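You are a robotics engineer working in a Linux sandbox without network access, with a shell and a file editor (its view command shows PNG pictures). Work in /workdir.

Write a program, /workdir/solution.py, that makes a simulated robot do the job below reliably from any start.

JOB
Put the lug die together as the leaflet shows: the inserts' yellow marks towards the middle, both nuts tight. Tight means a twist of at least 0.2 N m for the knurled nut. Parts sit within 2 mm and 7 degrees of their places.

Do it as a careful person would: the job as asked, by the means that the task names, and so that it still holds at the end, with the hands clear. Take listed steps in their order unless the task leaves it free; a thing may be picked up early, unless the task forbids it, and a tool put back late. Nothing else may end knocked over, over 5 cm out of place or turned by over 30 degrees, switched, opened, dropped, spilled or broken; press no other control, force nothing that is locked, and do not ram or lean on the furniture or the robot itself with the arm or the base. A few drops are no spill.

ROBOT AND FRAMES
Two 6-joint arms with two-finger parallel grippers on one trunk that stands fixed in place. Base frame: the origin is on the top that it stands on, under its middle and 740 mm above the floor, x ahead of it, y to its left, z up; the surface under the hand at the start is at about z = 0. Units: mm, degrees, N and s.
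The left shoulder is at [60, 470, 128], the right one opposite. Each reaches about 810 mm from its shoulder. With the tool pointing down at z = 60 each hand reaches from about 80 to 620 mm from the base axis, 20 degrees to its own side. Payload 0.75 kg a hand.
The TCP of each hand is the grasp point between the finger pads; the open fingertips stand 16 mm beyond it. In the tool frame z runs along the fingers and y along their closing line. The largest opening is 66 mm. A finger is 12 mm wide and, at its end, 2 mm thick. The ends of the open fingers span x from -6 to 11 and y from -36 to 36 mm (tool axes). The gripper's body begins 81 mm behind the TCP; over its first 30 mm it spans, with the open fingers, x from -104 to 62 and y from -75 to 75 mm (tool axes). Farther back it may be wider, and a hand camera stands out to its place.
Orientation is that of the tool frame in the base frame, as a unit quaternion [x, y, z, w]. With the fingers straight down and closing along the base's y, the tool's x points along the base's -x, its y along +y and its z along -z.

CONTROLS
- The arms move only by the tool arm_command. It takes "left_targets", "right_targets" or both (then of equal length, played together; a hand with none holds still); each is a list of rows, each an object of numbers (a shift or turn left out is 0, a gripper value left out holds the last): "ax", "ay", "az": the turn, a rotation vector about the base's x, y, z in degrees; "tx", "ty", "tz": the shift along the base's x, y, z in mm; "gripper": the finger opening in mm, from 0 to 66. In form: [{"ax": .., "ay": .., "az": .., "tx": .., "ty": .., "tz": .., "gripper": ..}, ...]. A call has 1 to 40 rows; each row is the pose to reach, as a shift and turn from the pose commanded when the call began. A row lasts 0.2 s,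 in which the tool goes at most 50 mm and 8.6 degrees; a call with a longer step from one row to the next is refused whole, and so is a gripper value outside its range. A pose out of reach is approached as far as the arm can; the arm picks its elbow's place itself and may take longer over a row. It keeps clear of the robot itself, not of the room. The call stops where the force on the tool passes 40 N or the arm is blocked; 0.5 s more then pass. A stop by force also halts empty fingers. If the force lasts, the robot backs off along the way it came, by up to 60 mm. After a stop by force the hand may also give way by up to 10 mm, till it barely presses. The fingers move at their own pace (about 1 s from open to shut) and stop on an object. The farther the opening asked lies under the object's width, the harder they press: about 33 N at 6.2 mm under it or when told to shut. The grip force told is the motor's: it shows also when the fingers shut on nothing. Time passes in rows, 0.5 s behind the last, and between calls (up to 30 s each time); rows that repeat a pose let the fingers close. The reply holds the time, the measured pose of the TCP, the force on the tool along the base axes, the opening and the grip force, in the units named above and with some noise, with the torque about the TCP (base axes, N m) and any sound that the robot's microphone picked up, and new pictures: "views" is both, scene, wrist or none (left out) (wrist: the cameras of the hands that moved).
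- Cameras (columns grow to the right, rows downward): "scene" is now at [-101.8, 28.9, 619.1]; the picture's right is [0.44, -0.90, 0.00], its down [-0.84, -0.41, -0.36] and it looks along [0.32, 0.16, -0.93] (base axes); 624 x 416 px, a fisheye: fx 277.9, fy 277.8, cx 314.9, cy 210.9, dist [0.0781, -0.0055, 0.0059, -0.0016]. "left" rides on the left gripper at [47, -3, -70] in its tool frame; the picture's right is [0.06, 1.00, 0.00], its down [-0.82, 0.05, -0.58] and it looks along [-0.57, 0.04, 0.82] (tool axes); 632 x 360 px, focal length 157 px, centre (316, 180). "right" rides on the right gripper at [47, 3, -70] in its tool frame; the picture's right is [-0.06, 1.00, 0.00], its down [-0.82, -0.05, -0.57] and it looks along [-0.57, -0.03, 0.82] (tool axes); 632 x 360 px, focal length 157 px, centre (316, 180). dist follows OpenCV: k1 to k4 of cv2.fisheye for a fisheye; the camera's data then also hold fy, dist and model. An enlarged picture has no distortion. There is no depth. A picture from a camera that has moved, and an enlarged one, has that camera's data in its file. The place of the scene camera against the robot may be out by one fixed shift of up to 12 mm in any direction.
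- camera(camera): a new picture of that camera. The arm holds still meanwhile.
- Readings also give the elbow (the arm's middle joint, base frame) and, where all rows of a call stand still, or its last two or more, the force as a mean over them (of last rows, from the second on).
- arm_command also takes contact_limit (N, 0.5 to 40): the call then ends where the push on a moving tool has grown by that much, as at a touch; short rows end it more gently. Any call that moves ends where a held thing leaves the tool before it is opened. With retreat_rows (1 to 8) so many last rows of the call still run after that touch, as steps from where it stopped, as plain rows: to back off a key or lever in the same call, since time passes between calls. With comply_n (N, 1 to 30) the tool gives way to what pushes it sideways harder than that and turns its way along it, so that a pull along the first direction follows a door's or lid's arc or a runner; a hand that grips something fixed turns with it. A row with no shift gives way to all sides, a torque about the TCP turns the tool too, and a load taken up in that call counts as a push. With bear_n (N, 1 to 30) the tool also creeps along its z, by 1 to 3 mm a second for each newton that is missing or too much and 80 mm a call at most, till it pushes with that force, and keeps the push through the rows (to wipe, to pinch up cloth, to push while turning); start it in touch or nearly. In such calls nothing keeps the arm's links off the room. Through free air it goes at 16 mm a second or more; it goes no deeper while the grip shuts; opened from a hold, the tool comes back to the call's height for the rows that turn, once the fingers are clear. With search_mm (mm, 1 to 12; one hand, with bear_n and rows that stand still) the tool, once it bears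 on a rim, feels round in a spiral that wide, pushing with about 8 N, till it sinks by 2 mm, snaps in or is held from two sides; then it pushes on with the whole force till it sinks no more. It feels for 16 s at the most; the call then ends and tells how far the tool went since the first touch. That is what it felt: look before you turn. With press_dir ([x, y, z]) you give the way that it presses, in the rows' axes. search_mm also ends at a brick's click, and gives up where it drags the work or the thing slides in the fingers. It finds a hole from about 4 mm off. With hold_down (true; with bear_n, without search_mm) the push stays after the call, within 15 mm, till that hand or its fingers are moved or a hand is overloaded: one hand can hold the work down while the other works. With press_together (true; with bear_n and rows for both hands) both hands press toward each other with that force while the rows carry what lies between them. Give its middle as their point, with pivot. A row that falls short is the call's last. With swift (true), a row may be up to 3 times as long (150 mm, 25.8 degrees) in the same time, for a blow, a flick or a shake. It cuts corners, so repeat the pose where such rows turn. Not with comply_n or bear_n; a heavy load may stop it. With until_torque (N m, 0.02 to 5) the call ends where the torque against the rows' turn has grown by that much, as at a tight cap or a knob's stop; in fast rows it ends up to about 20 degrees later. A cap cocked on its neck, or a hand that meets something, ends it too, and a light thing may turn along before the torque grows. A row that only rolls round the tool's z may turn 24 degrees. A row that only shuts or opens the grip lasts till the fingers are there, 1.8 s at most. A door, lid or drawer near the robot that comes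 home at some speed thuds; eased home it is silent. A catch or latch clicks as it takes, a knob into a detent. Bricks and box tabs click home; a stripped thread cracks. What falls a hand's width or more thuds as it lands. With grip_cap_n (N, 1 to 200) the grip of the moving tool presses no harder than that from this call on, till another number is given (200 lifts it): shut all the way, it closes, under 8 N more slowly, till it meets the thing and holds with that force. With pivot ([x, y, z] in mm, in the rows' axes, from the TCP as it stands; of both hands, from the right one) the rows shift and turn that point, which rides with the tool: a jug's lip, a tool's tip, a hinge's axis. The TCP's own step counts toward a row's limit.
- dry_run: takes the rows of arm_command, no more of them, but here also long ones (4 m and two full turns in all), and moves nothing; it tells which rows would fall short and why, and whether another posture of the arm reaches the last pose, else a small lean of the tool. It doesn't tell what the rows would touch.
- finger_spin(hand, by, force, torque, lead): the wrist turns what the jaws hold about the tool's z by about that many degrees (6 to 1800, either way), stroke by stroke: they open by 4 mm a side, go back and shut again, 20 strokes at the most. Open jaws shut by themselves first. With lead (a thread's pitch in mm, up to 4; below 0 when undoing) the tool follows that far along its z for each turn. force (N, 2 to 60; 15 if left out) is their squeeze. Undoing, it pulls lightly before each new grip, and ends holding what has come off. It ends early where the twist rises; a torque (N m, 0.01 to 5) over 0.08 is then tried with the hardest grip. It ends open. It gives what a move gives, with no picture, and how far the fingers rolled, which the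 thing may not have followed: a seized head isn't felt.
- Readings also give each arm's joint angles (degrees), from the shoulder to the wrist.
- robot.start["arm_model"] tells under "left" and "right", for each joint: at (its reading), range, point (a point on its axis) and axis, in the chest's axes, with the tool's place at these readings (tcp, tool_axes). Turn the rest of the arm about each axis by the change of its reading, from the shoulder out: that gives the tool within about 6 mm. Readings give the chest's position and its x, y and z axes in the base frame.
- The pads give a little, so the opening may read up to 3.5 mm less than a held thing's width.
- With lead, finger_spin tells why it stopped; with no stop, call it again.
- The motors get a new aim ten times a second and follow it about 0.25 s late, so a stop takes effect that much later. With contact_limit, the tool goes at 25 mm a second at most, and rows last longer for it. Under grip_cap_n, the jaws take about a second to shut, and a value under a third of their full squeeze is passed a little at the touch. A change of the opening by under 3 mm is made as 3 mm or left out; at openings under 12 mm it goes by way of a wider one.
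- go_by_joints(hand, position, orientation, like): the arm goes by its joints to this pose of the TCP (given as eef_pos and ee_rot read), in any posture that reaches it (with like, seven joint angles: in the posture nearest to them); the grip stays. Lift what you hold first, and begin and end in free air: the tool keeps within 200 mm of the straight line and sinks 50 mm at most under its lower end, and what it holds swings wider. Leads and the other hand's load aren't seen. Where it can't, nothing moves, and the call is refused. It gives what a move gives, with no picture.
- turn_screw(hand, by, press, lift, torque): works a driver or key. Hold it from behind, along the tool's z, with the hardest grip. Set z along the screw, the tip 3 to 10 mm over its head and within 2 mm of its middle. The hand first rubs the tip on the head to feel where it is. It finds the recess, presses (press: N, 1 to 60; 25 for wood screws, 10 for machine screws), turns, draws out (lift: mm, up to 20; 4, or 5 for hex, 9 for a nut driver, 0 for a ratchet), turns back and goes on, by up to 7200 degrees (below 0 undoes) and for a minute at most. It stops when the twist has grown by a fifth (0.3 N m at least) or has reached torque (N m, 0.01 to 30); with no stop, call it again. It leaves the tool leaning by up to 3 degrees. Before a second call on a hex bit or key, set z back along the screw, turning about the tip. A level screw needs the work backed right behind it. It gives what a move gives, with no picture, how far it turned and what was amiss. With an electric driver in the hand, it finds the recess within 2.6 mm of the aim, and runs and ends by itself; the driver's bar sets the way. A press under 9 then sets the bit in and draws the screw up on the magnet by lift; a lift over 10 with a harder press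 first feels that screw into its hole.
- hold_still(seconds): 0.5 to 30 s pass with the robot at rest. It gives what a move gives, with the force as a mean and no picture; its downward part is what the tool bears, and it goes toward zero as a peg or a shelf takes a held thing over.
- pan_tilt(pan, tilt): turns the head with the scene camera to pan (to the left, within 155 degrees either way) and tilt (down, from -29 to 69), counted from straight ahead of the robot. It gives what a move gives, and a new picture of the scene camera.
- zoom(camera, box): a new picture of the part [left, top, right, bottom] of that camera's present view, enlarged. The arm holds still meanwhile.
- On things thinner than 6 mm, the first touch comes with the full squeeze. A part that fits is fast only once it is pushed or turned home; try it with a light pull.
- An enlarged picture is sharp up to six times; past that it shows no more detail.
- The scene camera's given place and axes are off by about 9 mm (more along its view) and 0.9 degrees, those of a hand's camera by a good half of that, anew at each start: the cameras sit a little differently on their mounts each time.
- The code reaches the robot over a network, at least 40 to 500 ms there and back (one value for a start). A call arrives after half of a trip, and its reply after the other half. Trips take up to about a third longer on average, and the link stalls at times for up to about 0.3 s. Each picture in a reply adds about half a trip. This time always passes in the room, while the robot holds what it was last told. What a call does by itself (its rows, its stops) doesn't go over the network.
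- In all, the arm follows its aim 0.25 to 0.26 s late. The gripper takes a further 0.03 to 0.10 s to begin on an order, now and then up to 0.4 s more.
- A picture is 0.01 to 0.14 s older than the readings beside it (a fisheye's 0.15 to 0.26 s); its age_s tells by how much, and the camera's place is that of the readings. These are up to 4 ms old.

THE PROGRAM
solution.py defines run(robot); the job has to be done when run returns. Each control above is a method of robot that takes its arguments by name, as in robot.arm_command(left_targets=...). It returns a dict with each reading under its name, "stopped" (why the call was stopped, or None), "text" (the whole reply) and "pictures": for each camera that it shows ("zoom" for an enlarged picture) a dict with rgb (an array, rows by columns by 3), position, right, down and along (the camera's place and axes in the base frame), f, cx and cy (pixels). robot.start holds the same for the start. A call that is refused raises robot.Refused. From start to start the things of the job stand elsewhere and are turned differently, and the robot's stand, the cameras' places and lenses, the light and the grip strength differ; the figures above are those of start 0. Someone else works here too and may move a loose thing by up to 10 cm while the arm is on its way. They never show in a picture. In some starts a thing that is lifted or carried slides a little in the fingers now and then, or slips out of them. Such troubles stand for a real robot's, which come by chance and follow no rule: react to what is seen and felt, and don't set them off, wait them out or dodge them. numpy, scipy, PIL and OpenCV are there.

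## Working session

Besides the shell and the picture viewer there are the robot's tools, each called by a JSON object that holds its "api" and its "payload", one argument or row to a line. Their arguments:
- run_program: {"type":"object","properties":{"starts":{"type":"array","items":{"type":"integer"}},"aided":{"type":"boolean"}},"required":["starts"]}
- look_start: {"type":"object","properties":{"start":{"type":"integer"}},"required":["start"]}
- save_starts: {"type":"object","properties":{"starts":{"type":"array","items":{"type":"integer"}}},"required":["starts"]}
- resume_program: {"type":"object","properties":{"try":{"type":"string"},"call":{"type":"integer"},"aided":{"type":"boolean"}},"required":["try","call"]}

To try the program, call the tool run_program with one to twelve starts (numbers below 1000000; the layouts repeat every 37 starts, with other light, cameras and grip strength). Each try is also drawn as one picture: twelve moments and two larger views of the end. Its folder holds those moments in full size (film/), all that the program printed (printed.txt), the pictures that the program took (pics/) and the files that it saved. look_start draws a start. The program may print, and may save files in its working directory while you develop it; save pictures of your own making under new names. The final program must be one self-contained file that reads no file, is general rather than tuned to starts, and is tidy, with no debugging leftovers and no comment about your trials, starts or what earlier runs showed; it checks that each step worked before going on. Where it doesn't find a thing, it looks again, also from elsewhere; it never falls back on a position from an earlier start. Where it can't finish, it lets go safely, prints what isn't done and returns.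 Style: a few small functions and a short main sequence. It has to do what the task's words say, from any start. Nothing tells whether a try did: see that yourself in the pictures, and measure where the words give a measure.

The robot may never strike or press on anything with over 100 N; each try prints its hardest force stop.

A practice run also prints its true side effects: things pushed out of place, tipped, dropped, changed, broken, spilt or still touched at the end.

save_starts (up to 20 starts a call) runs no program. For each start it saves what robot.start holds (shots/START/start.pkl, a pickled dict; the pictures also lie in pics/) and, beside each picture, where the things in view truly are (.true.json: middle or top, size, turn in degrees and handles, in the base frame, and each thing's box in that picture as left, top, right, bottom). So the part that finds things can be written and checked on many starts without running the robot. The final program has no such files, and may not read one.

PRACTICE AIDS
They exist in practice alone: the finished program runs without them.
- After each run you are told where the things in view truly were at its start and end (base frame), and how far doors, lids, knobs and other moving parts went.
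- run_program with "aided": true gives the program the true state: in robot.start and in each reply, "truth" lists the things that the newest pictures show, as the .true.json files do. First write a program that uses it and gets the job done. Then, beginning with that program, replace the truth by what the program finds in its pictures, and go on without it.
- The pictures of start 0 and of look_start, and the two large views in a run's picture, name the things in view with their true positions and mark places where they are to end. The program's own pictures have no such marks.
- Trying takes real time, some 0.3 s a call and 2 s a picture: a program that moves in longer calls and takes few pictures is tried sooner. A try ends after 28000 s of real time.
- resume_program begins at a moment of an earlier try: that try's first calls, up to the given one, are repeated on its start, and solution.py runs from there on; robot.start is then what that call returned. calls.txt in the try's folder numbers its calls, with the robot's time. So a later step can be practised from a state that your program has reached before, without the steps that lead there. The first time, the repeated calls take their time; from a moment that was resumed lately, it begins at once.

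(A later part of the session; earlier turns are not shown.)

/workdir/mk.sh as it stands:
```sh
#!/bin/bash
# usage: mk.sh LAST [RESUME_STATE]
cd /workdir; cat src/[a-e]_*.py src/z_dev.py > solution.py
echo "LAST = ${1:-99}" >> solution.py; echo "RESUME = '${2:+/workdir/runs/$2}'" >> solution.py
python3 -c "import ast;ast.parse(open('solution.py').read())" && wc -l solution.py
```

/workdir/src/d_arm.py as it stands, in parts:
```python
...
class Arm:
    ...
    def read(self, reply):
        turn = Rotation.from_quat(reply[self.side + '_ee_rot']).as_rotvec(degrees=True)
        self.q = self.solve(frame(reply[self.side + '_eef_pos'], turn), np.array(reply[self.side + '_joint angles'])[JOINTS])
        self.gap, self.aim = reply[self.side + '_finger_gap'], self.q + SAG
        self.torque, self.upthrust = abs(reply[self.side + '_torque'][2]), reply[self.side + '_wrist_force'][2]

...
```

```bash
cd /workdir; for s in 27 64 101 200 201 202 203; do echo "== $s"; grep -v -E 'learn|fit .* calibrate' runs/048_start$s/dev.txt | cut -c1-170 | awk '/SURVEY/{print substr($0,1,30); next} {print}' | head -48; done | grep -v 'grip 66' | head -190
```

```text
== 27
[32] SURVEY 15 [('die', 74, -1
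[69] PICK right spring [ 124.57 -370.56   75.  ] lean -30 q [ 66.  -6. 145.  -7.  70.  -6.] st 237
[72]   move miss [ 0.98  3.89 -0.18] [2.8, 6.4, -0.7] 
[73]   fit 17 locate met 0.98 n 94 f 942 [ 0.11  1.32  1.72 -0.05  0.13 -0.01]
[80]   sink 0.31 in 5 [-0.2   0.4   0.31  0.7  -0.32  0.21] F [-0.3, -0.3, 2.9] gate 
[81]   grip 0 -> 11.1
[86]   hold 18 met 0.88 best 0.96  [-0.49 -0.07 -0.21  0.01 -0.24  0.  ] gap 11.1
[86] PUTDOWN
[87]   move miss [-2.99 -2.1  -2.77] [-3.3, -2.6, -3.1] 
[106]   sink 1.16 in 17 [-0.25  0.81  1.16  0.68  0.   -0.07] F [0.9, -4.6, 10.3] gate 0.3@2.0 0.7@1.2 1.0@0.9 0.9@0.1 0.9@-0.5 0.7@-0.5 0.8@-0.6 0.7@-0.6 0.6@-0.5 0.4@-0
[107]   grip 22.0 -> 22.1
== 64
[19] SURVEY 15 [('die', 75, -1
[56] PICK right spring [ 127.18 -374.69   60.  ] lean -30 q [ 58.  -5. 145.  -3.  70.  -1.] st 240
[60]   fit 17 locate met 0.94 n 94 f 942 [-1.8   0.48  1.22 -0.04  0.13 -0.  ]
[69]   sink 0.04 in 7 [ 0.79  0.15  0.04  0.42 -0.36 -0.16] F [-0.2, -1.0, 4.3] gate 
[70]   grip 0 -> 10.7
[75]   hold 18 met 0.97 best 0.98  [-0.43 -0.27  0.1   0.1  -0.37 -0.  ] gap 10.7
[75] PUTDOWN
[92]   sink 0.86 in 14 [-0.04 -0.12  0.86  0.65 -0.01 -0.09] F [-0.4, -9.3, 8.6] gate 0.1@1.5 0.2@0.5 0.6@-0.7 0.5@-1.1 0.5@-1.1 0.4@-1.1 0.2@-1.1 0.2@-1.1 0.1@-1.1
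[93]   grip 22.0 -> 21.6
[94]   move miss [-0.43  0.   -7.73] [1.9, 6.5, -1.6] 
== 101
[19] SURVEY 15 [('die', 72, -1
[56] PICK right spring [ 122.02 -375.35   60.  ] lean -30 q [ 59.  -5. 145.  -3.  70.  -1.] st 240
[60]   fit 17 locate met 0.95 n 93 f 942 [-0.9   0.39  1.5  -0.01  0.11 -0.01]
[67]   sink 0.44 in 5 [ 0.4   0.28  0.44  0.37 -0.2   0.05] F [2.3, 2.8, 2.1] gate 
[68]   grip 0 -> 10.5
[73]   hold 18 met 0.74 best 0.90 SLID [ 0.17 -0.57 -6.49 -0.12 -0.86  0.  ] gap 10.5
[73] PUTDOWN
[91]   sink -5.43 in 15 [ 0.2   2.69 -5.43  1.12  0.49 -0.41] F [4.7, 7.9, 14.2] gate 1.1@0.9 0.8@0.6 0.8@0.5 0.7@-0.0 0.8@-0.5 0.6@-1.9
[92]   grip 22.0 -> 21.7
[93]   move miss [-0.73 -1.26 -6.54] [1.5, 2.4, -2.6] 
== 200
[1]   move miss [ 0.6  -1.07 -6.18] [6.6, -13.4, 7.7] 
[19] SURVEY 15 [('die', 206, -
[22]   move miss [ 0.47 -0.88 -5.57] [0.2, -2.7, -1.5] 
[61]   move miss [ 1.33  1.44 -6.17] [2.6, 5.0, -0.8] 
[94] PICK left rail [-19.91 140.33 148.28] lean -45 q [131.  17. 124. -51.  61. -45.] st 333
[102]   fit 33 locate met 0.87 n 193 f 942 [-0.16 -0.35  0.35  0.03 -0.14  0.04]
[112]   sink 0.08 in 9 [ 1.36  1.31  0.08 -0.26  0.26 -0.11] F [1.2, 2.5, 2.6] gate 
[113]   grip 0 -> 55.8
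[114]   move miss [ 1.16  2.42 -4.24] [-2.5, -2.5, -5.3] 
[114] PUTDOWN
[132]   sink 0.31 in 14 [ 0.87  0.07  0.31 -0.59 -0.65 -0.19] F [-1.8, 3.8, 8.4] gate 0.8@0.9 0.6@0.7 0.2@-0.5 0.3@-0.6 0.9@-1.4 0.8@-1.5 0.9@-1.7
[134] LAID DOWN [227.02 195.9    0.     0.     0.   -14.64]
[150] SURVEY 15 [('die', 206, 
[150] PICK left fallen rail [226.42 197.23 -14.74] lean -45 q [44. 32. 98. 22. 90. 22.] st 439
[154]   fit 34 locate met 0.93 n 127 f 910 [-1.52  0.75  0.18  0.07  0.22 -0.45]
[163]   sink 0.21 in 8 [-0.05  0.55  0.21 -0.46 -0.39  0.26] F [0.6, -0.6, 3.3] gate 
[164]   grip 0 -> 55.8
[165]   move miss [-0.99  3.18 -5.96] [-0.9, 1.8, -5.9] 
[165] PUTDOWN
[190]   sink 0.48 in 21 [ 0.28 -0.91  0.48 -0.36  0.38  0.19] F [2.1, 0.6, 8.3] gate 1.4@0.4 1.2@0.2 1.0@0.0 0.1@-0.6 0.1@-1.6 0.2@-1.6 0.5@-1.6 0.6@-1.6 0.6@-1.5 0.6@-1.
[192] PICK left rail [351.41 365.65 -12.21] lean 0 q [ 19.   3. 127.   1.  50.   7.] st 322
[197]   fit 35 locate met 0.97 n 193 f 936 [-1.4   1.96  0.16  0.07 -0.18 -0.19]
[207]   sink -0.99 in 9 [-0.31  0.52 -0.99 -0.2  -0.76 -0.08] F [-0.1, 0.6, 2.9] gate 
[208]   grip 0 -> 55.8
[209] PUT rail [63.  0. 17.] turn 180
[213]   hold 36 met 0.94 best 0.94  [ 0.33  0.04 -0.11 -0.06 -0.5  -0.02] gap 55.8
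[214]   fit 37 locate met 0.90 n 292 f 455 [-0.03 -0.09 -0.19 -0.04 -0.05 -0.02]
[254]   sink 1.45 in 39 [-0.31 -0.34  1.45 -0.8  -0.13 -0.18] F [2.7, -2.7, 11.2] gate 0.7@2.0 0.8@1.7 0.7@1.5 0.6@1.2 0.3@0.9 0.6@0.6 0.8@0.3 0.5@-0.9 0.6@-1.3
[256] CHECK
[257]   fit 38 locate met 0.81 n 427 f 587 [-0.29 -0.22 -0.44  0.04 -0.4  -0.03]
[257]   fit 39 locate_guest met 0.95 n 181 f 587 [ 0.42  0.44  1.16 -0.12 -0.1  -0.1 ]
== 201
[19] SURVEY 15 [('die', 255, -
[93] PICK left rail [ 344.59  288.21 -168.34] lean -45 q [ 58.   5. 143. -71.  44. -48.] st 247
[101]   fit 121 locate met 0.79 n 193 f 942 [-1.5  -5.79 -0.03 -0.    0.11  0.21]
[111]   sink -0.63 in 9 [-0.68  1.5  -0.63 -0.13 -0.01 -0.17] F [-1.4, 4.1, 3.1] gate 
[112]   grip 0 -> 56.1
[113] PUTDOWN
[129]   sink 0.05 in 13 [ 0.28  0.01  0.05 -0.59 -0.39  0.14] F [-1.0, 4.0, 9.5] gate 0.4@1.7 0.3@0.6 0.3@-0.3 0.1@-1.8 0.2@-1.9 0.3@-1.9 0.3@-1.9
[131] LAID DOWN [ 298.55  264.44    0.      0.      0.   -111.37]
[148] SURVEY 15 [('die', 255, 
[148] PICK left fallen rail [297.31 268.64  68.34] lean -45 q [  9.  12. 135.  58.  58.  36.] st 286
[152]   fit 122 locate met 0.97 n 127 f 897 [-3.56 -2.48 -0.43  0.01 -0.28 -0.16]
[162]   sink -0.28 in 9 [-0.55 -0.04 -0.28 -0.22 -0.42  0.07] F [-0.3, 0.8, 4.0] gate 
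[163]   grip 0 -> 55.8
[164] PUTDOWN
[183]   sink 0.19 in 14 [ 0.24  0.92  0.19 -0.3  -0.09  0.14] F [-3.5, 15.1, 6.9] gate 0.4@2.0 0.9@-0.5 1.1@-1.6 1.2@-1.6 1.1@-1.6 1.0@-1.7 1.0@-1.8
[185] PICK left rail [380.79 177.    36.89] lean 0 q [41. 21. 99.  3. 59. 77.] st 437
[190]   fit 123 locate met 0.93 n 193 f 942 [-0.96 -3.3  -0.19  0.01  0.19  0.88]
[199]   sink 0.23 in 8 [-0.05  0.49  0.23 -0.28 -0.46  0.13] F [0.4, 0.0, 3.7] gate 
[200]   grip 0 -> 56.1
[201]   move miss [-0.71  1.89 -9.03] [-0.2, 0.7, -5.7] 
[201] PUT rail [63.  0. 17.] turn 180
[206]   hold 124 met 0.85 best 0.89  [ 0.08  0.2  -0.37  0.23  0.47 -0.15] gap 56.1
[207]   fit 125 locate met 0.88 n 300 f 459 [-0.2  -0.69 -0.33  0.05 -0.05 -0.02]
[248]   sink 1.18 in 40 [ 0.06 -0.84  1.18 -0.76 -0.18 -0.19] F [1.1, -1.9, 11.0] gate 0.9@0.8 0.6@0.5 0.8@0.2 0.6@-2.2
[250] CHECK
[251]   fit 126 locate met 0.78 n 417 f 590 [ 0.02  0.06 -0.03 -0.05 -0.6  -0.11]
[251]   fit 127 locate_guest met 0.92 n 180 f 590 [ 0.04 -0.01  0.42  0.05  0.08  0.07]
== 202
[19] SURVEY 15 [('die', 223, 3
[22]   move miss [-0.75 -0.37 -4.37] [2.6, -6.2, 0.8] 
[66]   move miss [ 0.24 -0.15 -8.09] [3.4, 10.0, 1.7] 
[97] PICK right rail [330.88  97.25  94.41] lean 45 q [ 57.  42.  77.  49.  35. -78.] st 509
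[102]   fit 99 locate met 0.08 n 192 f 564 [ 0.2  -2.15  0.14  0.   -0.01  0.16]
[103]   fit 100 locate met 0.13 n 194 f 343 [21.27 15.99 -0.06 -0.01  0.01 -2.66]
[103] Traceback (most recent call last):
  File "solution.py", line 1697, in experiment
    cell.pick(arm, rail, *how)
    ~~~~~~~~~^^^^^^^^^^^^^^^^^
  File "solution.py", line 1587, in g
    o = f(*a, **k)
  File "solution.py", line 1184, in pick
    pose = self.sight_grasp(arm, part)
  File "solution.py", line 1171, in sight_grasp
    return self.locate(arm, part, enough=.7)[0]
           ~~~~~~~~~~~^^^^^^^^^^^^^^^^^^^^^^
  File "solution.py", line 1139, in locate
    raise Trouble(f'the {thing.name} is not where it was')
<run_path>.Trouble: the rail is not where it was

[104]   move miss [ -0.99  -1.57 -10.62] [-2.6, -4.6, -4.2] 
== 203
[1]   move miss [ 0.31 -1.23 -6.78] [2.9, -6.0, 1.3] 
[19] SURVEY 15 [('die', 217, 1
[97] PICK left rail [203.48 317.98  -3.87] lean -45 q [ 28.  19. 120.  17.  87.  18.] st 355
[104]   fit 77 locate met 0.79 n 194 f 936 [-1.17 -0.33  0.28 -0.03  0.05 -0.25]
[114]   sink -0.09 in 9 [ 0.41  0.36 -0.09  0.03 -0.37 -0.14] F [0.9, 0.6, 3.4] gate 
[115]   grip 0 -> 55.8
[116] PUTDOWN
[134]   sink -0.69 in 14 [-0.03 -0.84 -0.69 -0.57 -0.7  -0.01] F [-3.2, 4.2, 9.3] gate 0.5@1.8 0.8@0.3 0.8@0.1 0.7@-0.4 0.5@-2.0
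[136] LAID DOWN [374.55 237.39   0.     0.     0.   -88.62]
[152] SURVEY 15 [('die', 217, 
[152] PICK left fallen rail [372.48 236.42  91.43] lean -45 q [ 14.  18. 124.  68.  51.  55.] st 335
[156]   fit 78 locate met 0.91 n 127 f 840 [ 0.96 -1.99 -1.06 -0.04 -0.25  0.13]
[165]   sink 0.08 in 8 [-0.2   0.2   0.08 -0.29 -0.61  0.01] F [0.8, -1.4, 4.3] gate 
[166]   grip 0 -> 55.8
[167]   move miss [-1.    1.09 -5.77] [0.4, 0.0, -5.9] 
[167] PUTDOWN
[191]   sink 0.01 in 19 [-0.12 -0.45  0.01 -0.32 -0.05  0.23] F [0.0, 3.7, 8.7] gate 1.3@1.1 1.5@-0.7 1.3@-1.0 0.5@-1.7 0.4@-1.7 0.5@-1.7 0.5@-1.8 0.5@-1.8 0.5@-1.9 0.5@-
[193] PICK left rail [84.88 -0.45  0.23] lean 0 q [85. 30. 85.  1. 68. 87.] st 486
[197]   move miss [ 0.29 -0.31  6.06] [0.3, 0.4, 0.5] 
[198]   fit 79 locate met 0.89 n 194 f 942 [-0.19 -0.23 -0.17  0.    0.04  1.02]
[208]   sink 0.14 in 9 [-0.2   1.23  0.14 -0.32 -0.08 -0.13] F [-1.4, 4.0, 2.2] gate 
[209]   grip 0 -> 55.8
[210]   move miss [ -0.38   1.54 -11.52] [0.2, -6.5, -4.1] 
[210] PUT rail [63.  0. 17.] turn 180
[214]   hold 80 met 0.91 best 0.95  [-0.08  0.27 -0.09  0.11  0.16  0.21] gap 55.8
[215]   fit 81 locate met 0.75 n 373 f 424 [ 0.07 -0.07 -0.41  0.15 -0.04 -0.05]
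[254]   sink 0.81 in 38 [ 0.27 -0.52  0.81 -0.64 -0.29 -0.02] F [0.7, -1.3, 11.2] gate 0.4@2.1 0.8@0.3 0.9@0.0 1.3@-0.5 1.0@-0.9
[256] CHECK
[257]   fit 82 locate met 0.82 n 416 f 542 [-0.21 -0.24 -0.33  0.22 -0.24  0.06]
[257]   fit 83 locate_guest met 0.88 n 180 f 542 [ 0.15  0.15  0.51  0.03 -0.11 -0.01]
```

```bash
cd /workdir; python3 - <<'E'
import glob,collections
L=collections.defaultdict(list)
for r in sorted(glob.glob('runs/03[3-9]_start*')+glob.glob('runs/044*')):
    s=int(r.split('start')[1]); 
    try: d=open(r+'/dev.txt').read(); ok='end of steps' in d and 'STEP 21' in d
    except: ok='Stopped' not in open(r+'/printed.txt').read() and '044' in r
    L[s%37].append(r[5:8]+('+' if ok else '-'))
print('; '.join(f'{k}: '+' '.join(L[k]) for k in range(37)))
E
grep -E 'TROUBLE|!!' runs/039_start53/dev.txt | cut -c1-220; grep -E 'TROUBLE|!!' runs/039_start117/dev.txt runs/039_start24/dev.txt| cut -c1-200 | head -6; ./mk.sh 99; rm -rf src_049; cp -r src src_049
```

```text
0: 034- 035- 037+; 1: 033+ 037+; 2: 037+; 3: 039+; 4: 033+; 5: 037+; 6: 039-; 7: 033+; 8: 033+; 9: 039+; 10: 033+; 11: 033+; 12: ; 13: 033- 037+ 037+ 039+; 14: 033+ 037+; 15: 033+ 037+; 16: 033- 036- 037- 039+; 17: 033+ 037- 039+; 18: 033- 037+; 19: 037- 039+; 20: 039-; 21: 039-; 22: 039+; 23: 039+; 24: 039-; 25: 044+; 26: 044+; 27: 044-; 28: 044+; 29: 044+; 30: 044+; 31: 044+; 32: 044+; 33: 044+; 34: 044-; 35: 044+; 36: 044+
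[546]   !! arm_command stopped in row 31 (right hand): the force on the tool passed its limit at 40 N (the readings are from after the stop); the commanded pose is now the measured one []
[546] TROUBLE fill Trouble the right arm was stopped: stopped in row 31 (right hand): the force on the tool passed its limit at 40 N (the readings are from after the stop); the commanded pose is now the measured one 
[1209]   !! arm_command stopped in row 29 (left hand): the torque grew by the amount asked; the commanded pose is now the measured one []
[1300]   !! arm_command stopped in row 26 (right hand): the torque grew by the amount asked; the commanded pose is now the measured one []
runs/039_start117/dev.txt:[549] TROUBLE fill Trouble the holder plate is not where it was 
runs/039_start117/dev.txt:[823] TROUBLE fill Trouble no sprue cone is in sight 
runs/039_start117/dev.txt:[854] TROUBLE fill Trouble the sprue cone is out of reach 
runs/039_start117/dev.txt:[880] TROUBLE fill Trouble the sprue cone is out of reach 
runs/039_start117/dev.txt:[919] TROUBLE fill Trouble no sprue cone is in sight 
runs/039_start117/dev.txt:[945] TROUBLE fill Trouble the sprue cone is out of reach 
1678 solution.py
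```

{"api": "run_program", "payload": {
  "starts": [117,131,132,135,138,34,152,155,156,158,159,160],
  "aided": true
}}

```text
start 117: the program ran to its end; ended at 2093 s after 1198 calls; force stops 0; side effects: none; picture: runs/049_start117/film.png
truly, at the start (base frame, mm): die base middle [231.0, -34.0, 43.0], turned -108.0 degrees; spacer rail middle [239.0, 386.0, 17.0], turned 132.0 degrees; spacer rail middle [196.0, 198.0, 17.0], turned 152.0 degrees; ejector plate middle [341.0, 171.0, 5.0], turned -79.0 degrees; ejector pin middle [275.0, -216.0, 32.0], turned -107.0 degrees; ejector pin middle [265.0, -248.0, 32.0], turned -107.0 degrees; ejector pin middle [255.0, -280.0, 32.0], turned -107.0 degrees; ejector pin middle [246.0, -311.0, 32.0], turned -107.0 degrees; return spring middle [314.0, -397.0, 12.0], turned 122.0 degrees; holder plate middle [432.0, -12.0, 7.0], turned -84.0 degrees; runner block middle [242.0, 273.0, 8.0], turned 123.0 degrees; cavity insert middle [434.0, 149.0, 8.0], turned 44.0 degrees; cavity insert middle [405.0, 327.0, 8.0], turned 61.0 degrees; core pin middle [236.0, -205.0, 17.0], turned -107.0 degrees; core pin middle [227.0, -236.0, 17.0], turned -107.0 degrees; sprue cone middle [460.0, -118.0, 15.0], turned -156.0 degrees
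truly, at the end (base frame, mm): die base middle [230.0, -32.0, 43.0], turned -108.0 degrees; spacer rail middle [211.0, -93.0, 35.0], turned -108.0 degrees; spacer rail middle [250.0, 27.0, 35.0], turned 71.0 degrees; ejector plate middle [231.0, -32.0, 23.0], turned -108.0 degrees; ejector pin middle [227.0, -3.0, 47.0], turned -123.0 degrees; ejector pin middle [251.0, -12.0, 47.0], turned 162.0 degrees; ejector pin middle [210.0, -54.0, 47.0], turned -34.0 degrees; ejector pin middle [235.0, -62.0, 47.0], turned -128.0 degrees; holder plate middle [231.0, -32.0, 59.0], turned -108.0 degrees; runner block middle [231.0, -33.0, 67.0], turned -108.0 degrees; cavity insert middle [239.0, -8.0, 67.0], turned -108.0 degrees; cavity insert middle [222.0, -58.0, 67.0], turned 72.0 degrees; core pin middle [218.0, -57.0, 75.0], turned -93.0 degrees; core pin middle [243.0, -9.0, 75.0], turned -93.0 degrees; sprue cone middle [231.0, -32.0, 80.0], turned -117.0 degrees; knurled nut middle [250.0, 27.0, 79.0], turned -109.0 degrees
A nut is tight at 0.47 N m
A nut is tight at 0.41 N m

start 131: the program ran to its end; ended at 2557 s after 1450 calls; force stops 0; side effects: none; picture: runs/049_start131/film.png
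truly, at the start (base frame, mm): die base middle [111.0, 240.0, 43.0], turned -97.0 degrees; spacer rail middle [271.0, -147.0, 17.0], turned -20.0 degrees; spacer rail middle [475.0, 275.0, 17.0], turned -167.0 degrees; ejector plate middle [324.0, 381.0, 5.0], turned 50.0 degrees; return spring middle [364.0, -47.0, 12.0], turned 132.0 degrees; return spring middle [352.0, -114.0, 12.0], turned 76.0 degrees; holder plate middle [316.0, 230.0, 7.0], turned -1.0 degrees; runner block middle [262.0, 21.0, 8.0], turned 9.0 degrees; cavity insert middle [203.0, 29.0, 8.0], turned -139.0 degrees; cavity insert middle [409.0, 72.0, 8.0], turned 54.0 degrees; sprue cone middle [287.0, -83.0, 15.0], turned -149.0 degrees; washer middle [250.0, -247.0, 15.0], turned -117.0 degrees; washer middle [227.0, -292.0, 15.0], turned -117.0 degrees; knurled nut middle [336.0, -350.0, 11.0], turned 61.0 degrees; knurled nut middle [279.0, -34.0, 11.0], turned 90.0 degrees; die leaflet middle [585.0, 0.0, 133.0], turned -90.0 degrees
truly, at the end (base frame, mm): die base middle [121.0, 8.0, 43.0], turned -89.0 degrees; spacer rail middle [122.0, -55.0, 35.0], turned 91.0 degrees; spacer rail middle [121.0, 71.0, 35.0], turned 90.0 degrees; ejector plate middle [121.0, 9.0, 23.0], turned -89.0 degrees; ejector pin middle [134.0, -18.0, 47.0], turned -104.0 degrees; ejector pin middle [134.0, 36.0, 47.0], turned 165.0 degrees; ejector pin middle [108.0, 35.0, 47.0], turned -105.0 degrees; return spring middle [122.0, -32.0, 40.0], turned 155.0 degrees; return spring middle [121.0, 49.0, 40.0], turned 109.0 degrees; holder plate middle [121.0, 8.0, 59.0], turned -89.0 degrees; runner block middle [121.0, 9.0, 67.0], turned -90.0 degrees; cavity insert middle [121.0, 36.0, 67.0], turned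 -89.0 degrees; cavity insert middle [122.0, -17.0, 67.0], turned 90.0 degrees; core pin middle [126.0, 36.0, 75.0], turned -135.0 degrees; sprue cone middle [121.0, 9.0, 80.0], turned -114.0 degrees; washer middle [120.0, 72.0, 67.0], turned -129.0 degrees
Trying again: the fingers do not get round the nut
A nut is tight at 0.46 N m
A nut is tight at 0.48 N m

start 132: the program ran to its end; ended at 2096 s after 1181 calls; force stops 0; side effects: none; picture: runs/049_start132/film.png
truly, at the start (base frame, mm): die base middle [215.0, 17.0, 43.0], turned -96.0 degrees; spacer rail middle [208.0, 166.0, 17.0], turned -176.0 degrees; spacer rail middle [231.0, 412.0, 17.0], turned 140.0 degrees; ejector plate middle [329.0, 252.0, 5.0], turned -49.0 degrees; ejector pin middle [178.0, -241.0, 32.0], turned -93.0 degrees; ejector pin middle [177.0, -274.0, 32.0], turned -93.0 degrees; return spring middle [356.0, -33.0, 12.0], turned 107.0 degrees; holder plate middle [431.0, -55.0, 7.0], turned 96.0 degrees; runner block middle [113.0, 255.0, 8.0], turned -132.0 degrees; cavity insert middle [374.0, 396.0, 8.0], turned 44.0 degrees; cavity insert middle [481.0, 264.0, 8.0], turned -111.0 degrees; sprue cone middle [316.0, -193.0, 15.0], turned -154.0 degrees; washer middle [245.0, -245.0, 15.0], turned -68.0 degrees; washer middle [264.0, -291.0, 15.0], turned -68.0 degrees; knurled nut middle [347.0, -77.0, 11.0], turned -161.0 degrees; knurled nut middle [179.0, -112.0, 11.0], turned -98.0 degrees
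truly, at the end (base frame, mm): 
Trying again: the runner block is not where it was
Trying again: the left arm was stopped: stopped in row 9 (left hand): the held thing left the tool; the commanded pose is now the measured one
Trying again: the right arm was stopped: stopped in row 6 (right hand): the held thing left the tool; the commanded pose is now the measured one
Trying again: the nut is not where it was
Trying again: the nut is not where it was
Trying again: the nut is not where it was
Trying again: the nut is not where it was
Trying again: the nut is not where it was
Trying again: the nut is not where it was
)[0]
           ~~~~~~~~~~~^^^^^^^^^^^^^^^^^^^^^^
  File "solution.py", line 1139, in locate
    raise Trouble(f'the {thing.name} is not where it was')
<run_path>.Trouble: the nut is not where it was

start 135: the program ran to its end; ended at 2416 s after 1221 calls; force stops 0; side effects: none; picture: runs/049_start135/film.png
truly, at the start (base frame, mm): die base middle [267.0, -12.0, 43.0], turned -90.0 degrees; spacer rail middle [360.0, 188.0, 17.0], turned 4.0 degrees; spacer rail middle [378.0, 59.0, 17.0], turned -107.0 degrees; ejector plate middle [129.0, 175.0, 5.0], turned -2.0 degrees; ejector pin middle [269.0, -169.0, 32.0], turned -94.0 degrees; ejector pin middle [267.0, -202.0, 32.0], turned -94.0 degrees; ejector pin middle [264.0, -235.0, 32.0], turned -94.0 degrees; ejector pin middle [262.0, -268.0, 32.0], turned -94.0 degrees; return spring middle [407.0, -187.0, 12.0], turned 75.0 degrees; holder plate middle [378.0, -86.0, 7.0], turned 82.0 degrees; runner block middle [324.0, 365.0, 8.0], turned 52.0 degrees; cavity insert middle [271.0, 269.0, 8.0], turned -129.0 degrees; cavity insert middle [162.0, 47.0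, 8.0], turned 63.0 degrees; sprue cone middle [162.0, -253.0, 15.0], turned -141.0 degrees; washer middle [350.0, -281.0, 15.0], turned -63.0 degrees; washer middle [373.0, -325.0, 15.0], turned -63.0 degrees
truly, at the end (base frame, mm): die base middle [267.0, -12.0, 43.0], turned -90.0 degrees; spacer rail middle [267.0, 51.0, 35.0], turned -90.0 degrees; spacer rail middle [268.0, -75.0, 35.0], turned -90.0 degrees; ejector plate middle [267.0, -12.0, 23.0], turned -90.0 degrees; ejector pin middle [254.0, 14.0, 47.0], turned -120.0 degrees; ejector pin middle [280.0, 15.0, 47.0], turned 150.0 degrees; ejector pin middle [254.0, -38.0, 47.0], turned -33.0 degrees; ejector pin middle [280.0, -38.0, 47.0], turned -105.0 degrees; return spring middle [268.0, -52.0, 40.0], turned -68.0 degrees; holder plate middle [267.0, -11.0, 59.0], turned 90.0 degrees; runner block middle [268.0, -11.0, 67.0], turned -90.0 degrees; cavity insert middle [268.0, 15.0, 67.0], turned -90.0 degrees; cavity insert middle [268.0, -38.0, 67.0], turned 91.0 degrees; core pin middle [272.0, 15.0, 75.0], turned -120.0 degrees; core pin middle [263.0, -38.0, 75.0], turned -74.0 degrees; sprue cone middle [268.0, -11.0, 80.0], turned -1.0 degrees
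Trying again: the holder plate is not where it was
A nut is tight at 0.44 N m
A nut is tight at 0.44 N m

start 138: the program did not end by itself; ended at 14 s after 19 calls; force stops 0; side effects: none; picture: runs/049_start138/film.png
truly, at the start (base frame, mm): die base middle [73.0, -160.0, 43.0], turned -71.0 degrees; spacer rail middle [122.0, 131.0, 17.0], turned 31.0 degrees; spacer rail middle [345.0, 46.0, 17.0], turned -167.0 degrees; ejector plate middle [322.0, 192.0, 5.0], turned -46.0 degrees; ejector pin middle [279.0, -223.0, 32.0], turned -107.0 degrees; ejector pin middle [269.0, -254.0, 32.0], turned -107.0 degrees; holder plate middle [364.0, 372.0, 7.0], turned 177.0 degrees; runner block middle [195.0, 201.0, 8.0], turned 79.0 degrees; cavity insert middle [256.0, -54.0, 8.0], turned -84.0 degrees; cavity insert middle [442.0, 142.0, 8.0], turned -137.0 degrees; sprue cone middle [329.0, -93.0, 15.0], turned 63.0 degrees; washer middle [365.0, -160.0, 15.0], turned -94.0 degrees; washer middle [362.0, -210.0, 15.0], turned -94.0 degrees; knurled nut middle [283.0, 94.0, 11.0], turned -148.0 degrees; knurled nut middle [384.0, -100.0, 11.0], turned -20.0 degrees; pin stand middle [245.0, -265.0, 7.0], turned -107.0 degrees
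truly, at the end (base frame, mm): die base middle [73.0, -160.0, 43.0], turned -71.0 degrees; spacer rail middle [122.0, 131.0, 17.0], turned 31.0 degrees; spacer rail middle [345.0, 46.0, 17.0], turned -167.0 degrees; ejector plate middle [322.0, 192.0, 5.0], turned -46.0 degrees; ejector pin middle [279.0, -223.0, 32.0], turned -107.0 degrees; ejector pin middle [269.0, -254.0, 32.0], turned -107.0 degrees; ejector pin middle [259.0, -286.0, 32.0], turned -107.0 degrees; ejector pin middle [249.0, -317.0, 32.0], turned -107.0 degrees; return spring middle [124.0, -374.0, 12.0], turned 83.0 degrees; holder plate middle [364.0, 372.0, 7.0], turned 177.0 degrees; runner block middle [195.0, 201.0, 8.0], turned 79.0 degrees; cavity insert middle [256.0, -54.0, 8.0], turned -84.0 degrees; cavity insert middle [442.0, 142.0, 8.0], turned -137.0 degrees; core pin middle [240.0, -211.0, 17.0], turned -107.0 degrees; core pin middle [231.0, -243.0, 17.0], turned -107.0 degrees; sprue cone middle [329.0, -93.0, 15.0], turned 63.0 degrees

start 34: the program ran to its end; ended at 2406 s after 1201 calls; force stops 0; side effects: none; picture: runs/049_start34/film.png
truly, at the start (base frame, mm): die base middle [259.0, -49.0, 43.0], turned -101.0 degrees; spacer rail middle [379.0, -156.0, 17.0], turned -146.0 degrees; spacer rail middle [412.0, 207.0, 17.0], turned 75.0 degrees; ejector plate middle [285.0, 213.0, 5.0], turned 104.0 degrees; ejector pin middle [217.0, -198.0, 32.0], turned -92.0 degrees; ejector pin middle [216.0, -231.0, 32.0], turned -92.0 degrees; ejector pin middle [215.0, -264.0, 32.0], turned -92.0 degrees; ejector pin middle [214.0, -297.0, 32.0], turned -92.0 degrees; return spring middle [188.0, -385.0, 12.0], turned -67.0 degrees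; return spring middle [449.0, -200.0, 12.0], turned -26.0 degrees; holder plate middle [410.0, 55.0, 7.0], turned 101.0 degrees; runner block middle [210.0, 223.0, 8.0], turned -169.0 degrees; cavity insert middle [362.0, 380.0, 8.0], turned -23.0 degrees; cavity insert middle [87.0, 185.0, 8.0], turned 14.0 degrees; sprue cone middle [282.0, -304.0, 15.0], turned -49.0 degrees; washer middle [391.0, -234.0, 15.0], turned -84.0 degrees
truly, at the end (base frame, mm): die base middle [260.0, -49.0, 43.0], turned -102.0 degrees; spacer rail middle [247.0, -110.0, 35.0], turned -102.0 degrees; spacer rail middle [274.0, 13.0, 35.0], turned 79.0 degrees; ejector plate middle [261.0, -50.0, 23.0], turned -102.0 degrees; ejector pin middle [253.0, -22.0, 47.0], turned -84.0 degrees; ejector pin middle [278.0, -27.0, 47.0], turned 168.0 degrees; ejector pin middle [242.0, -73.0, 47.0], turned -27.0 degrees; ejector pin middle [268.0, -78.0, 47.0], turned -115.0 degrees; holder plate middle [261.0, -50.0, 59.0], turned 78.0 degrees; runner block middle [261.0, -51.0, 67.0], turned -102.0 degrees; cavity insert middle [256.0, -76.0, 67.0], turned 78.0 degrees; cavity insert middle [266.0, -25.0, 67.0], turned -102.0 degrees; core pin middle [270.0, -26.0, 75.0], turned -87.0 degrees; core pin middle [251.0, -75.0, 75.0], turned -86.0 degrees; sprue cone middle [261.0, -50.0, 80.0], turned -16.0 degrees; washer middle [273.0, 12.0, 67.0], turned 6.0 degrees
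Trying again: the left arm was stopped: stopped in row 9 (left hand): the held thing left the tool; the commanded pose is now the measured one
A nut is tight at 0.45 N m
A nut is tight at 0.44 N m

start 152: the program ran to its end; ended at 2172 s after 1198 calls; force stops 0; side effects: none; picture: runs/049_start152/film.png
truly, at the start (base frame, mm): die base middle [220.0, 13.0, 43.0], turned -81.0 degrees; spacer rail middle [306.0, 216.0, 17.0], turned 59.0 degrees; spacer rail middle [248.0, 359.0, 17.0], turned -153.0 degrees; ejector plate middle [349.0, 81.0, 5.0], turned 171.0 degrees; ejector pin middle [166.0, -231.0, 32.0], turned -73.0 degrees; ejector pin middle [176.0, -263.0, 32.0], turned -73.0 degrees; ejector pin middle [186.0, -294.0, 32.0], turned -73.0 degrees; ejector pin middle [196.0, -326.0, 32.0], turned -73.0 degrees; return spring middle [281.0, -136.0, 12.0], turned -18.0 degrees; return spring middle [520.0, -245.0, 12.0], turned -20.0 degrees; holder plate middle [413.0, 386.0, 7.0], turned 22.0 degrees; runner block middle [228.0, 270.0, 8.0], turned 119.0 degrees; cavity insert middle [178.0, 166.0, 8.0], turned -68.0 degrees; cavity insert middle [542.0, 289.0, 8.0], turned 141.0 degrees; sprue cone middle [309.0, -82.0, 15.0], turned 121.0 degrees; washer middle [298.0, -238.0, 15.0], turned -103.0 degrees
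truly, at the end (base frame, mm): die base middle [220.0, 13.0, 43.0], turned -81.0 degrees; spacer rail middle [209.0, 74.0, 35.0], turned 99.0 degrees; spacer rail middle [230.0, -50.0, 35.0], turned -81.0 degrees; ejector plate middle [220.0, 13.0, 23.0], turned 100.0 degrees; ejector pin middle [202.0, 36.0, 47.0], turned -15.0 degrees; ejector pin middle [228.0, 40.0, 47.0], turned 55.0 degrees; ejector pin middle [211.0, -16.0, 47.0], turned -18.0 degrees; ejector pin middle [237.0, -12.0, 47.0], turned -77.0 degrees; return spring middle [213.0, 53.0, 40.0], turned -6.0 degrees; holder plate middle [219.0, 12.0, 59.0], turned -81.0 degrees; runner block middle [220.0, 11.0, 67.0], turned 99.0 degrees; cavity insert middle [215.0, 37.0, 67.0], turned -81.0 degrees; cavity insert middle [224.0, -15.0, 67.0], turned 99.0 degrees; core pin middle [219.0, -15.0, 75.0], turned -65.0 degrees; core pin middle [220.0, 38.0, 75.0], turned 39.0 degrees; sprue cone middle [220.0, 11.0, 80.0], turned 56.0 degrees
A nut is tight at 0.35 N m
A nut is tight at 0.47 N m

start 155: the program ran to its end; ended at 2359 s after 1195 calls; force stops 0; side effects: none; picture: runs/049_start155/film.png
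truly, at the start (base frame, mm): die base middle [206.0, -53.0, 43.0], turned 2.0 degrees; spacer rail middle [248.0, 224.0, 17.0], turned -82.0 degrees; spacer rail middle [239.0, 46.0, 17.0], turned -54.0 degrees; ejector plate middle [327.0, 279.0, 5.0], turned -82.0 degrees; ejector pin middle [258.0, -189.0, 32.0], turned -83.0 degrees; ejector pin middle [262.0, -222.0, 32.0], turned -83.0 degrees; ejector pin middle [266.0, -255.0, 32.0], turned -83.0 degrees; ejector pin middle [270.0, -287.0, 32.0], turned -83.0 degrees; return spring middle [239.0, 117.0, 12.0], turned 87.0 degrees; holder plate middle [392.0, -42.0, 7.0], turned 90.0 degrees; runner block middle [232.0, 272.0, 8.0], turned -90.0 degrees; cavity insert middle [421.0, 288.0, 8.0], turned -80.0 degrees; cavity insert middle [516.0, 315.0, 8.0], turned -174.0 degrees; washer middle [379.0, -174.0, 15.0], turned -120.0 degrees; washer middle [354.0, -218.0, 15.0], turned -120.0 degrees; knurled nut middle [108.0, -270.0, 11.0], turned -127.0 degrees
truly, at the end (base frame, mm): die base middle [207.0, -53.0, 43.0], turned 2.0 degrees; spacer rail middle [144.0, -55.0, 35.0], turned -178.0 degrees; spacer rail middle [270.0, -50.0, 35.0], turned 2.0 degrees; ejector plate middle [207.0, -52.0, 23.0], turned -178.0 degrees; ejector pin middle [232.0, -38.0, 47.0], turned -69.0 degrees; ejector pin middle [233.0, -64.0, 47.0], turned -89.0 degrees; ejector pin middle [179.0, -41.0, 47.0], turned -103.0 degrees; ejector pin middle [180.0, -67.0, 47.0], turned -167.0 degrees; return spring middle [166.0, -55.0, 40.0], turned -1.0 degrees; return spring middle [247.0, -51.0, 40.0], turned 114.0 degrees; holder plate middle [206.0, -53.0, 59.0], turned 2.0 degrees; runner block middle [205.0,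 -53.0, 67.0], turned -178.0 degrees; cavity insert middle [179.0, -54.0, 67.0], turned 2.0 degrees; cavity insert middle [232.0, -52.0, 67.0], turned -178.0 degrees; core pin middle [179.0, -49.0, 75.0], turned -149.0 degrees; washer middle [269.0, -51.0, 67.0], turned -164.0 degrees
A nut is tight at 0.42 N m
A nut is tight at 0.47 N m

start 156: the program ran to its end; ended at 2321 s after 1157 calls; force stops 0; side effects: none; picture: runs/049_start156/film.png
truly, at the start (base frame, mm): die base middle [117.0, -27.0, 43.0], turned -82.0 degrees; spacer rail middle [-23.0, 300.0, 17.0], turned -52.0 degrees; spacer rail middle [235.0, 139.0, 17.0], turned 106.0 degrees; ejector plate middle [267.0, 309.0, 5.0], turned -143.0 degrees; holder plate middle [268.0, -44.0, 7.0], turned 85.0 degrees; runner block middle [219.0, 89.0, 8.0], turned -95.0 degrees; cavity insert middle [299.0, 128.0, 8.0], turned 11.0 degrees; cavity insert middle [285.0, 427.0, 8.0], turned -18.0 degrees; washer middle [211.0, -171.0, 15.0], turned -68.0 degrees; washer middle [229.0, -217.0, 15.0], turned -68.0 degrees; knurled nut middle [296.0, -178.0, 11.0], turned 122.0 degrees; knurled nut middle [299.0, -274.0, 11.0], turned -77.0 degrees; door plate middle [316.0, -696.0, 15.0], turned -90.0 degrees; cam middle [244.0, -697.0, 15.0], turned 0.0 degrees; plate rest middle [286.0, -700.0, 7.0], turned -90.0 degrees; thumb nut middle [131.0, -665.0, 7.0], turned -90.0 degrees
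truly, at the end (base frame, mm): die base middle [116.0, -27.0, 43.0], turned -82.0 degrees; spacer rail middle [125.0, -90.0, 35.0], turned 98.0 degrees; spacer rail middle [108.0, 36.0, 35.0], turned 100.0 degrees; ejector plate middle [116.0, -27.0, 23.0], turned 98.0 degrees; ejector pin middle [126.0, 1.0, 47.0], turned 172.0 degrees; ejector pin middle [100.0, -3.0, 47.0], turned -112.0 degrees; ejector pin middle [107.0, -56.0, 47.0], turned -37.0 degrees; ejector pin middle [133.0, -52.0, 47.0], turned -109.0 degrees; holder plate middle [116.0, -27.0, 59.0], turned 98.0 degrees; runner block middle [116.0, -27.0, 67.0], turned -83.0 degrees; cavity insert middle [120.0, -54.0, 67.0], turned 98.0 degrees; cavity insert middle [113.0, -1.0, 67.0], turned -83.0 degrees; core pin middle [115.0, -55.0, 75.0], turned -97.0 degrees; core pin middle [117.0, -1.0, 75.0], turned -97.0 degrees; sprue cone middle [116.0, -27.0, 80.0], turned -50.0 degrees; knurled nut middle [108.0, 35.0, 79.0], turned 146.0 degrees
A nut is tight at 0.53 N m
A nut is tight at 0.56 N m

start 158: the program ran to its end; ended at 2331 s after 1223 calls; force stops 0; side effects: none; picture: runs/049_start158/film.png
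truly, at the start (base frame, mm): die base middle [290.0, -24.0, 43.0], turned -92.0 degrees; spacer rail middle [21.0, 211.0, 17.0], turned 26.0 degrees; spacer rail middle [361.0, 322.0, 17.0], turned -9.0 degrees; ejector plate middle [464.0, 359.0, 5.0], turned 164.0 degrees; ejector pin middle [278.0, -178.0, 32.0], turned -102.0 degrees; ejector pin middle [271.0, -210.0, 32.0], turned -102.0 degrees; ejector pin middle [264.0, -242.0, 32.0], turned -102.0 degrees; ejector pin middle [257.0, -274.0, 32.0], turned -102.0 degrees; return spring middle [278.0, -388.0, 12.0], turned 118.0 degrees; return spring middle [404.0, -184.0, 12.0], turned 104.0 degrees; holder plate middle [411.0, -34.0, 7.0], turned -106.0 degrees; runner block middle [270.0, 116.0, 8.0], turned 29.0 degrees; cavity insert middle [425.0, 188.0, 8.0], turned -80.0 degrees; cavity insert middle [358.0, 178.0, 8.0], turned 32.0 degrees; core pin middle [239.0, -169.0, 17.0], turned -102.0 degrees; washer middle [355.0, -258.0, 15.0], turned -57.0 degrees
truly, at the end (base frame, mm): die base middle [291.0, -24.0, 43.0], turned -92.0 degrees; spacer rail middle [289.0, -87.0, 35.0], turned -91.0 degrees; spacer rail middle [292.0, 39.0, 35.0], turned -91.0 degrees; ejector plate middle [291.0, -24.0, 23.0], turned 88.0 degrees; ejector pin middle [278.0, 2.0, 47.0], turned -131.0 degrees; ejector pin middle [305.0, 1.0, 47.0], turned -104.0 degrees; ejector pin middle [277.0, -51.0, 47.0], turned -17.0 degrees; ejector pin middle [303.0, -52.0, 47.0], turned -137.0 degrees; return spring middle [292.0, 16.0, 40.0], turned -39.0 degrees; return spring middle [289.0, -64.0, 40.0], turned 172.0 degrees; holder plate middle [291.0, -24.0, 59.0], turned -92.0 degrees; runner block middle [291.0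, -25.0, 67.0], turned 88.0 degrees; cavity insert middle [291.0, 1.0, 67.0], turned -92.0 degrees; cavity insert middle [290.0, -51.0, 67.0], turned 88.0 degrees; core pin middle [286.0, -51.0, 75.0], turned -106.0 degrees; core pin middle [295.0, 1.0, 75.0], turned -139.0 degrees
A nut is tight at 0.46 N m
A nut is tight at 0.42 N m

start 159: the program ran to its end; ended at 1746 s after 1180 calls; force stops 0; side effects: none; picture: runs/049_start159/film.png
truly, at the start (base frame, mm): die base middle [244.0, 35.0, 43.0], turned -98.0 degrees; spacer rail middle [434.0, 254.0, 17.0], turned -170.0 degrees; spacer rail middle [211.0, 293.0, 17.0], turned -23.0 degrees; ejector plate middle [344.0, 248.0, 5.0], turned -63.0 degrees; ejector pin middle [279.0, -215.0, 32.0], turned -89.0 degrees; ejector pin middle [280.0, -248.0, 32.0], turned -89.0 degrees; ejector pin middle [280.0, -281.0, 32.0], turned -89.0 degrees; ejector pin middle [280.0, -314.0, 32.0], turned -89.0 degrees; return spring middle [93.0, -281.0, 12.0], turned -102.0 degrees; return spring middle [363.0, -169.0, 12.0], turned 178.0 degrees; holder plate middle [404.0, -49.0, 7.0], turned -65.0 degrees; runner block middle [514.0, 324.0, 8.0], turned 13.0 degrees; cavity insert middle [191.0, 173.0, 8.0], turned 125.0 degrees; cavity insert middle [259.0, -123.0, 8.0], turned 146.0 degrees; core pin middle [239.0, -216.0, 17.0], turned -89.0 degrees; sprue cone middle [437.0, -176.0, 15.0], turned -146.0 degrees
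truly, at the end (base frame, mm): die base middle [244.0, 35.0, 43.0], turned -98.0 degrees; spacer rail middle [253.0, 97.0, 35.0], turned 82.0 degrees; spacer rail middle [236.0, -27.0, 35.0], turned 82.0 degrees; ejector plate middle [244.0, 34.0, 23.0], turned -98.0 degrees; ejector pin middle [235.0, 62.0, 47.0], turned -22.0 degrees; ejector pin middle [228.0, 9.0, 47.0], turned -22.0 degrees; ejector pin middle [261.0, 59.0, 47.0], turned -97.0 degrees; ejector pin middle [253.0, 6.0, 47.0], turned -97.0 degrees; return spring middle [239.0, -6.0, 40.0], turned -147.0 degrees; holder plate middle [244.0, 34.0, 59.0], turned -98.0 degrees; runner block middle [244.0, 34.0, 67.0], turned -98.0 degrees; cavity insert middle [241.0, 7.0, 67.0], turned 82.0 degrees; cavity insert middle [248.0, 60.0, 67.0], turned -98.0 degrees; core pin middle [237.0, 8.0, 75.0], turned -23.0 degrees; core pin middle [252.0, 59.0, 75.0], turned -23.0 degrees; sprue cone middle [245.0, 34.0, 80.0], turned -124.0 degrees
A nut is tight at 0.31 N m
A nut is tight at 0.41 N m

start 160: the program ran to its end; ended at 2134 s after 1189 calls; force stops 0; side effects: none; picture: runs/049_start160/film.png
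truly, at the start (base frame, mm): die base middle [223.0, 1.0, 43.0], turned -108.0 degrees; spacer rail middle [342.0, -113.0, 17.0], turned 141.0 degrees; spacer rail middle [322.0, 280.0, 17.0], turned 120.0 degrees; ejector plate middle [156.0, 312.0, 5.0], turned -23.0 degrees; ejector pin middle [141.0, -154.0, 32.0], turned -109.0 degrees; ejector pin middle [131.0, -185.0, 32.0], turned -109.0 degrees; ejector pin middle [120.0, -216.0, 32.0], turned -109.0 degrees; ejector pin middle [109.0, -247.0, 32.0], turned -109.0 degrees; return spring middle [249.0, 209.0, 12.0], turned -58.0 degrees; return spring middle [201.0, 154.0, 12.0], turned 131.0 degrees; holder plate middle [427.0, -40.0, 7.0], turned -98.0 degrees; runner block middle [392.0, 118.0, 8.0], turned 134.0 degrees; cavity insert middle [358.0, 416.0, 8.0], turned 138.0 degrees; cavity insert middle [430.0, 192.0, 8.0], turned -50.0 degrees; sprue cone middle [343.0, -44.0, 15.0], turned 106.0 degrees; washer middle [351.0, -219.0, 15.0], turned -92.0 degrees
truly, at the end (base frame, mm): die base middle [223.0, 1.0, 43.0], turned -108.0 degrees; spacer rail middle [203.0, -59.0, 35.0], turned -108.0 degrees; spacer rail middle [242.0, 61.0, 35.0], turned 72.0 degrees; ejector plate middle [223.0, 1.0, 23.0], turned 72.0 degrees; ejector pin middle [218.0, 30.0, 47.0], turned 25.0 degrees; ejector pin middle [244.0, 21.0, 47.0], turned 117.0 degrees; ejector pin middle [202.0, -20.0, 47.0], turned -63.0 degrees; ejector pin middle [227.0, -29.0, 47.0], turned -161.0 degrees; return spring middle [236.0, 39.0, 40.0], turned 67.0 degrees; return spring middle [210.0, -37.0, 40.0], turned 94.0 degrees; holder plate middle [223.0, 1.0, 59.0], turned -108.0 degrees; runner block middle [223.0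, 0.0, 67.0], turned 71.0 degrees; cavity insert middle [215.0, -25.0, 67.0], turned 71.0 degrees; cavity insert middle [231.0, 25.0, 67.0], turned -108.0 degrees; core pin middle [235.0, 23.0, 75.0], turned -77.0 degrees; core pin middle [210.0, -24.0, 75.0], turned -123.0 degrees
A nut is tight at 0.45 N m
A nut is tight at 0.46 N m
```

```bash
cd /workdir; ls -la --time-style=full-iso runs/049_start138; cat runs/049_start138/printed.txt runs/049_start138/dev.txt; tail -3 runs/049_start138/calls.txt; echo; grep -n -E 'TROUBLE|PICK.*nut|PUT nut|PUTDOWN|STEP 1[89]' runs/049_start132/dev.txt | cut -c1-200; grep -A0 SURVEY runs/049_start132/dev.txt | tail -3; ls runs/049_start132/map*png; free -m
```

```text
total 2860
drwxr-xr-x   4 agent agent    4096 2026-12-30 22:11:07.197787997 +0000 .
drwxr-xr-x 165 agent agent    4096 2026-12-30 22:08:41.549794219 +0000 ..
-rw-r--r--   1 agent agent     317 1970-01-01 00:00:00.000000000 +0000 calls.txt
drwxr-xr-x   2 agent agent    4096 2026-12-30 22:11:06.901788009 +0000 film
-rw-r--r--   1 agent agent 1119372 1970-01-01 00:00:00.000000000 +0000 film.png
-rw-r--r--   1 agent agent     356 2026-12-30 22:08:50.213540617 +0000 map0019.pkl
-rw-r--r--   1 agent agent 1694271 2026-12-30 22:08:50.209793849 +0000 map0019.png
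drwxr-xr-x   2 agent agent    4096 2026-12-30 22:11:03.157788169 +0000 pics
-rw-r--r--   1 agent agent       0 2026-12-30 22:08:30.337794698 +0000 printed.txt
-rw-r--r--   1 agent agent   85751 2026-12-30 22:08:29.936725650 +0000 solution.py
17 13.4 s zoom
18 13.6 s zoom
19 13.8 s zoom

148:[565] TROUBLE fill Trouble the runner block is not where it was 
171:[634] TROUBLE fill Trouble the left arm was stopped: stopped in row 9 (left hand): the held thing left the tool; the commanded pose is now the measured one 
279:[958] ===== STEP 18 nut real 1725 robot 1491 sim 1711.2
280:[958] PICK right nut [345.98 -79.05   0.  ] lean 30 q [ 65.  26.  99. -36.  48.  88.] st 436
284:[973] PUT nut [63.  0. 75.] turn -15
286:[974] TROUBLE fill Trouble the right arm was stopped: stopped in row 6 (right hand): the held thing left the tool; the commanded pose is now the measured one 
291:[993] PICK right nut [ 340.35 -122.15    0.01] lean 30 q [ 63.  19. 109. -39.  43.  90.] st 396
294:[998] TROUBLE fill Trouble the nut is not where it was 
298:[1016] PICK right nut [ 340.36 -122.16  105.01] lean 30 q [ 39.  20. 108.  41.  46. -94.] st 401
301:[1021] TROUBLE fill Trouble the nut is not where it was 
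305:[1039] PICK right nut [ 177.82 -112.25   15.  ] lean 30 q [ 87.  11. 123. -42.  44. 102.] st 338
309:[1054] PUT nut [63.  0. 75.] turn -15
317:[1079] ===== STEP 19 nut real 1969 robot 1698 sim 1932.3
318:[1079] PICK right nut [ 340.36 -122.14   45.01] lean 0 q [51. 26. 92.  1. 61.  5.] st 460
321:[1084] TROUBLE fill Trouble the nut is not where it was 
325:[1102] PICK right nut [ 340.36 -122.15   90.01] lean 0 q [ 51.  26.  92.   1.  61. -40.] st 460
328:[1107] TROUBLE fill Trouble the nut is not where it was 
332:[1125] PICK right nut [ 340.36 -122.12    0.01] lean 0 q [51. 26. 92.  1. 61. 50.] st 459
335:[1130] TROUBLE fill Trouble the nut is not where it was 
339:[1148] PICK right nut [ 340.37 -122.11  135.01] lean 0 q [ 51.  26.  93.   1.  61. -85.] st 458
342:[1154] TROUBLE fill Trouble the nut is not where it was 
346:[1173] PICK right nut [ 340.36 -122.14  -44.99] lean 0 q [51. 26. 93.  1. 61. 94.] st 457
349:[1178] TROUBLE fill Trouble the nut is not where it was 
[1148] SURVEY 4 [('die', 216, 17, 84), ('pin', 156, -231, -93), ('was', 250, -273, 112), ('nut', 340, -122, 0)]
--
[1173] SURVEY 4 [('die', 216, 17, 84), ('pin', 156, -231, -93), ('was', 250, -273, 112), ('nut', 340, -122, 0)]
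runs/049_start132/map0019.png
runs/049_start132/map0583.png
runs/049_start132/map0653.png
runs/049_start132/map0993.png
runs/049_start132/map1016.png
runs/049_start132/map1039.png
runs/049_start132/map1102.png
runs/049_start132/map1125.png
runs/049_start132/map1148.png
runs/049_start132/map1173.png
               total        used        free      shared  buff/cache   available
Mem:            3984         377        3597          13         265        3606
Swap:              0           0           0cat: runs/049_start138/dev.txt: No such file or directory
```

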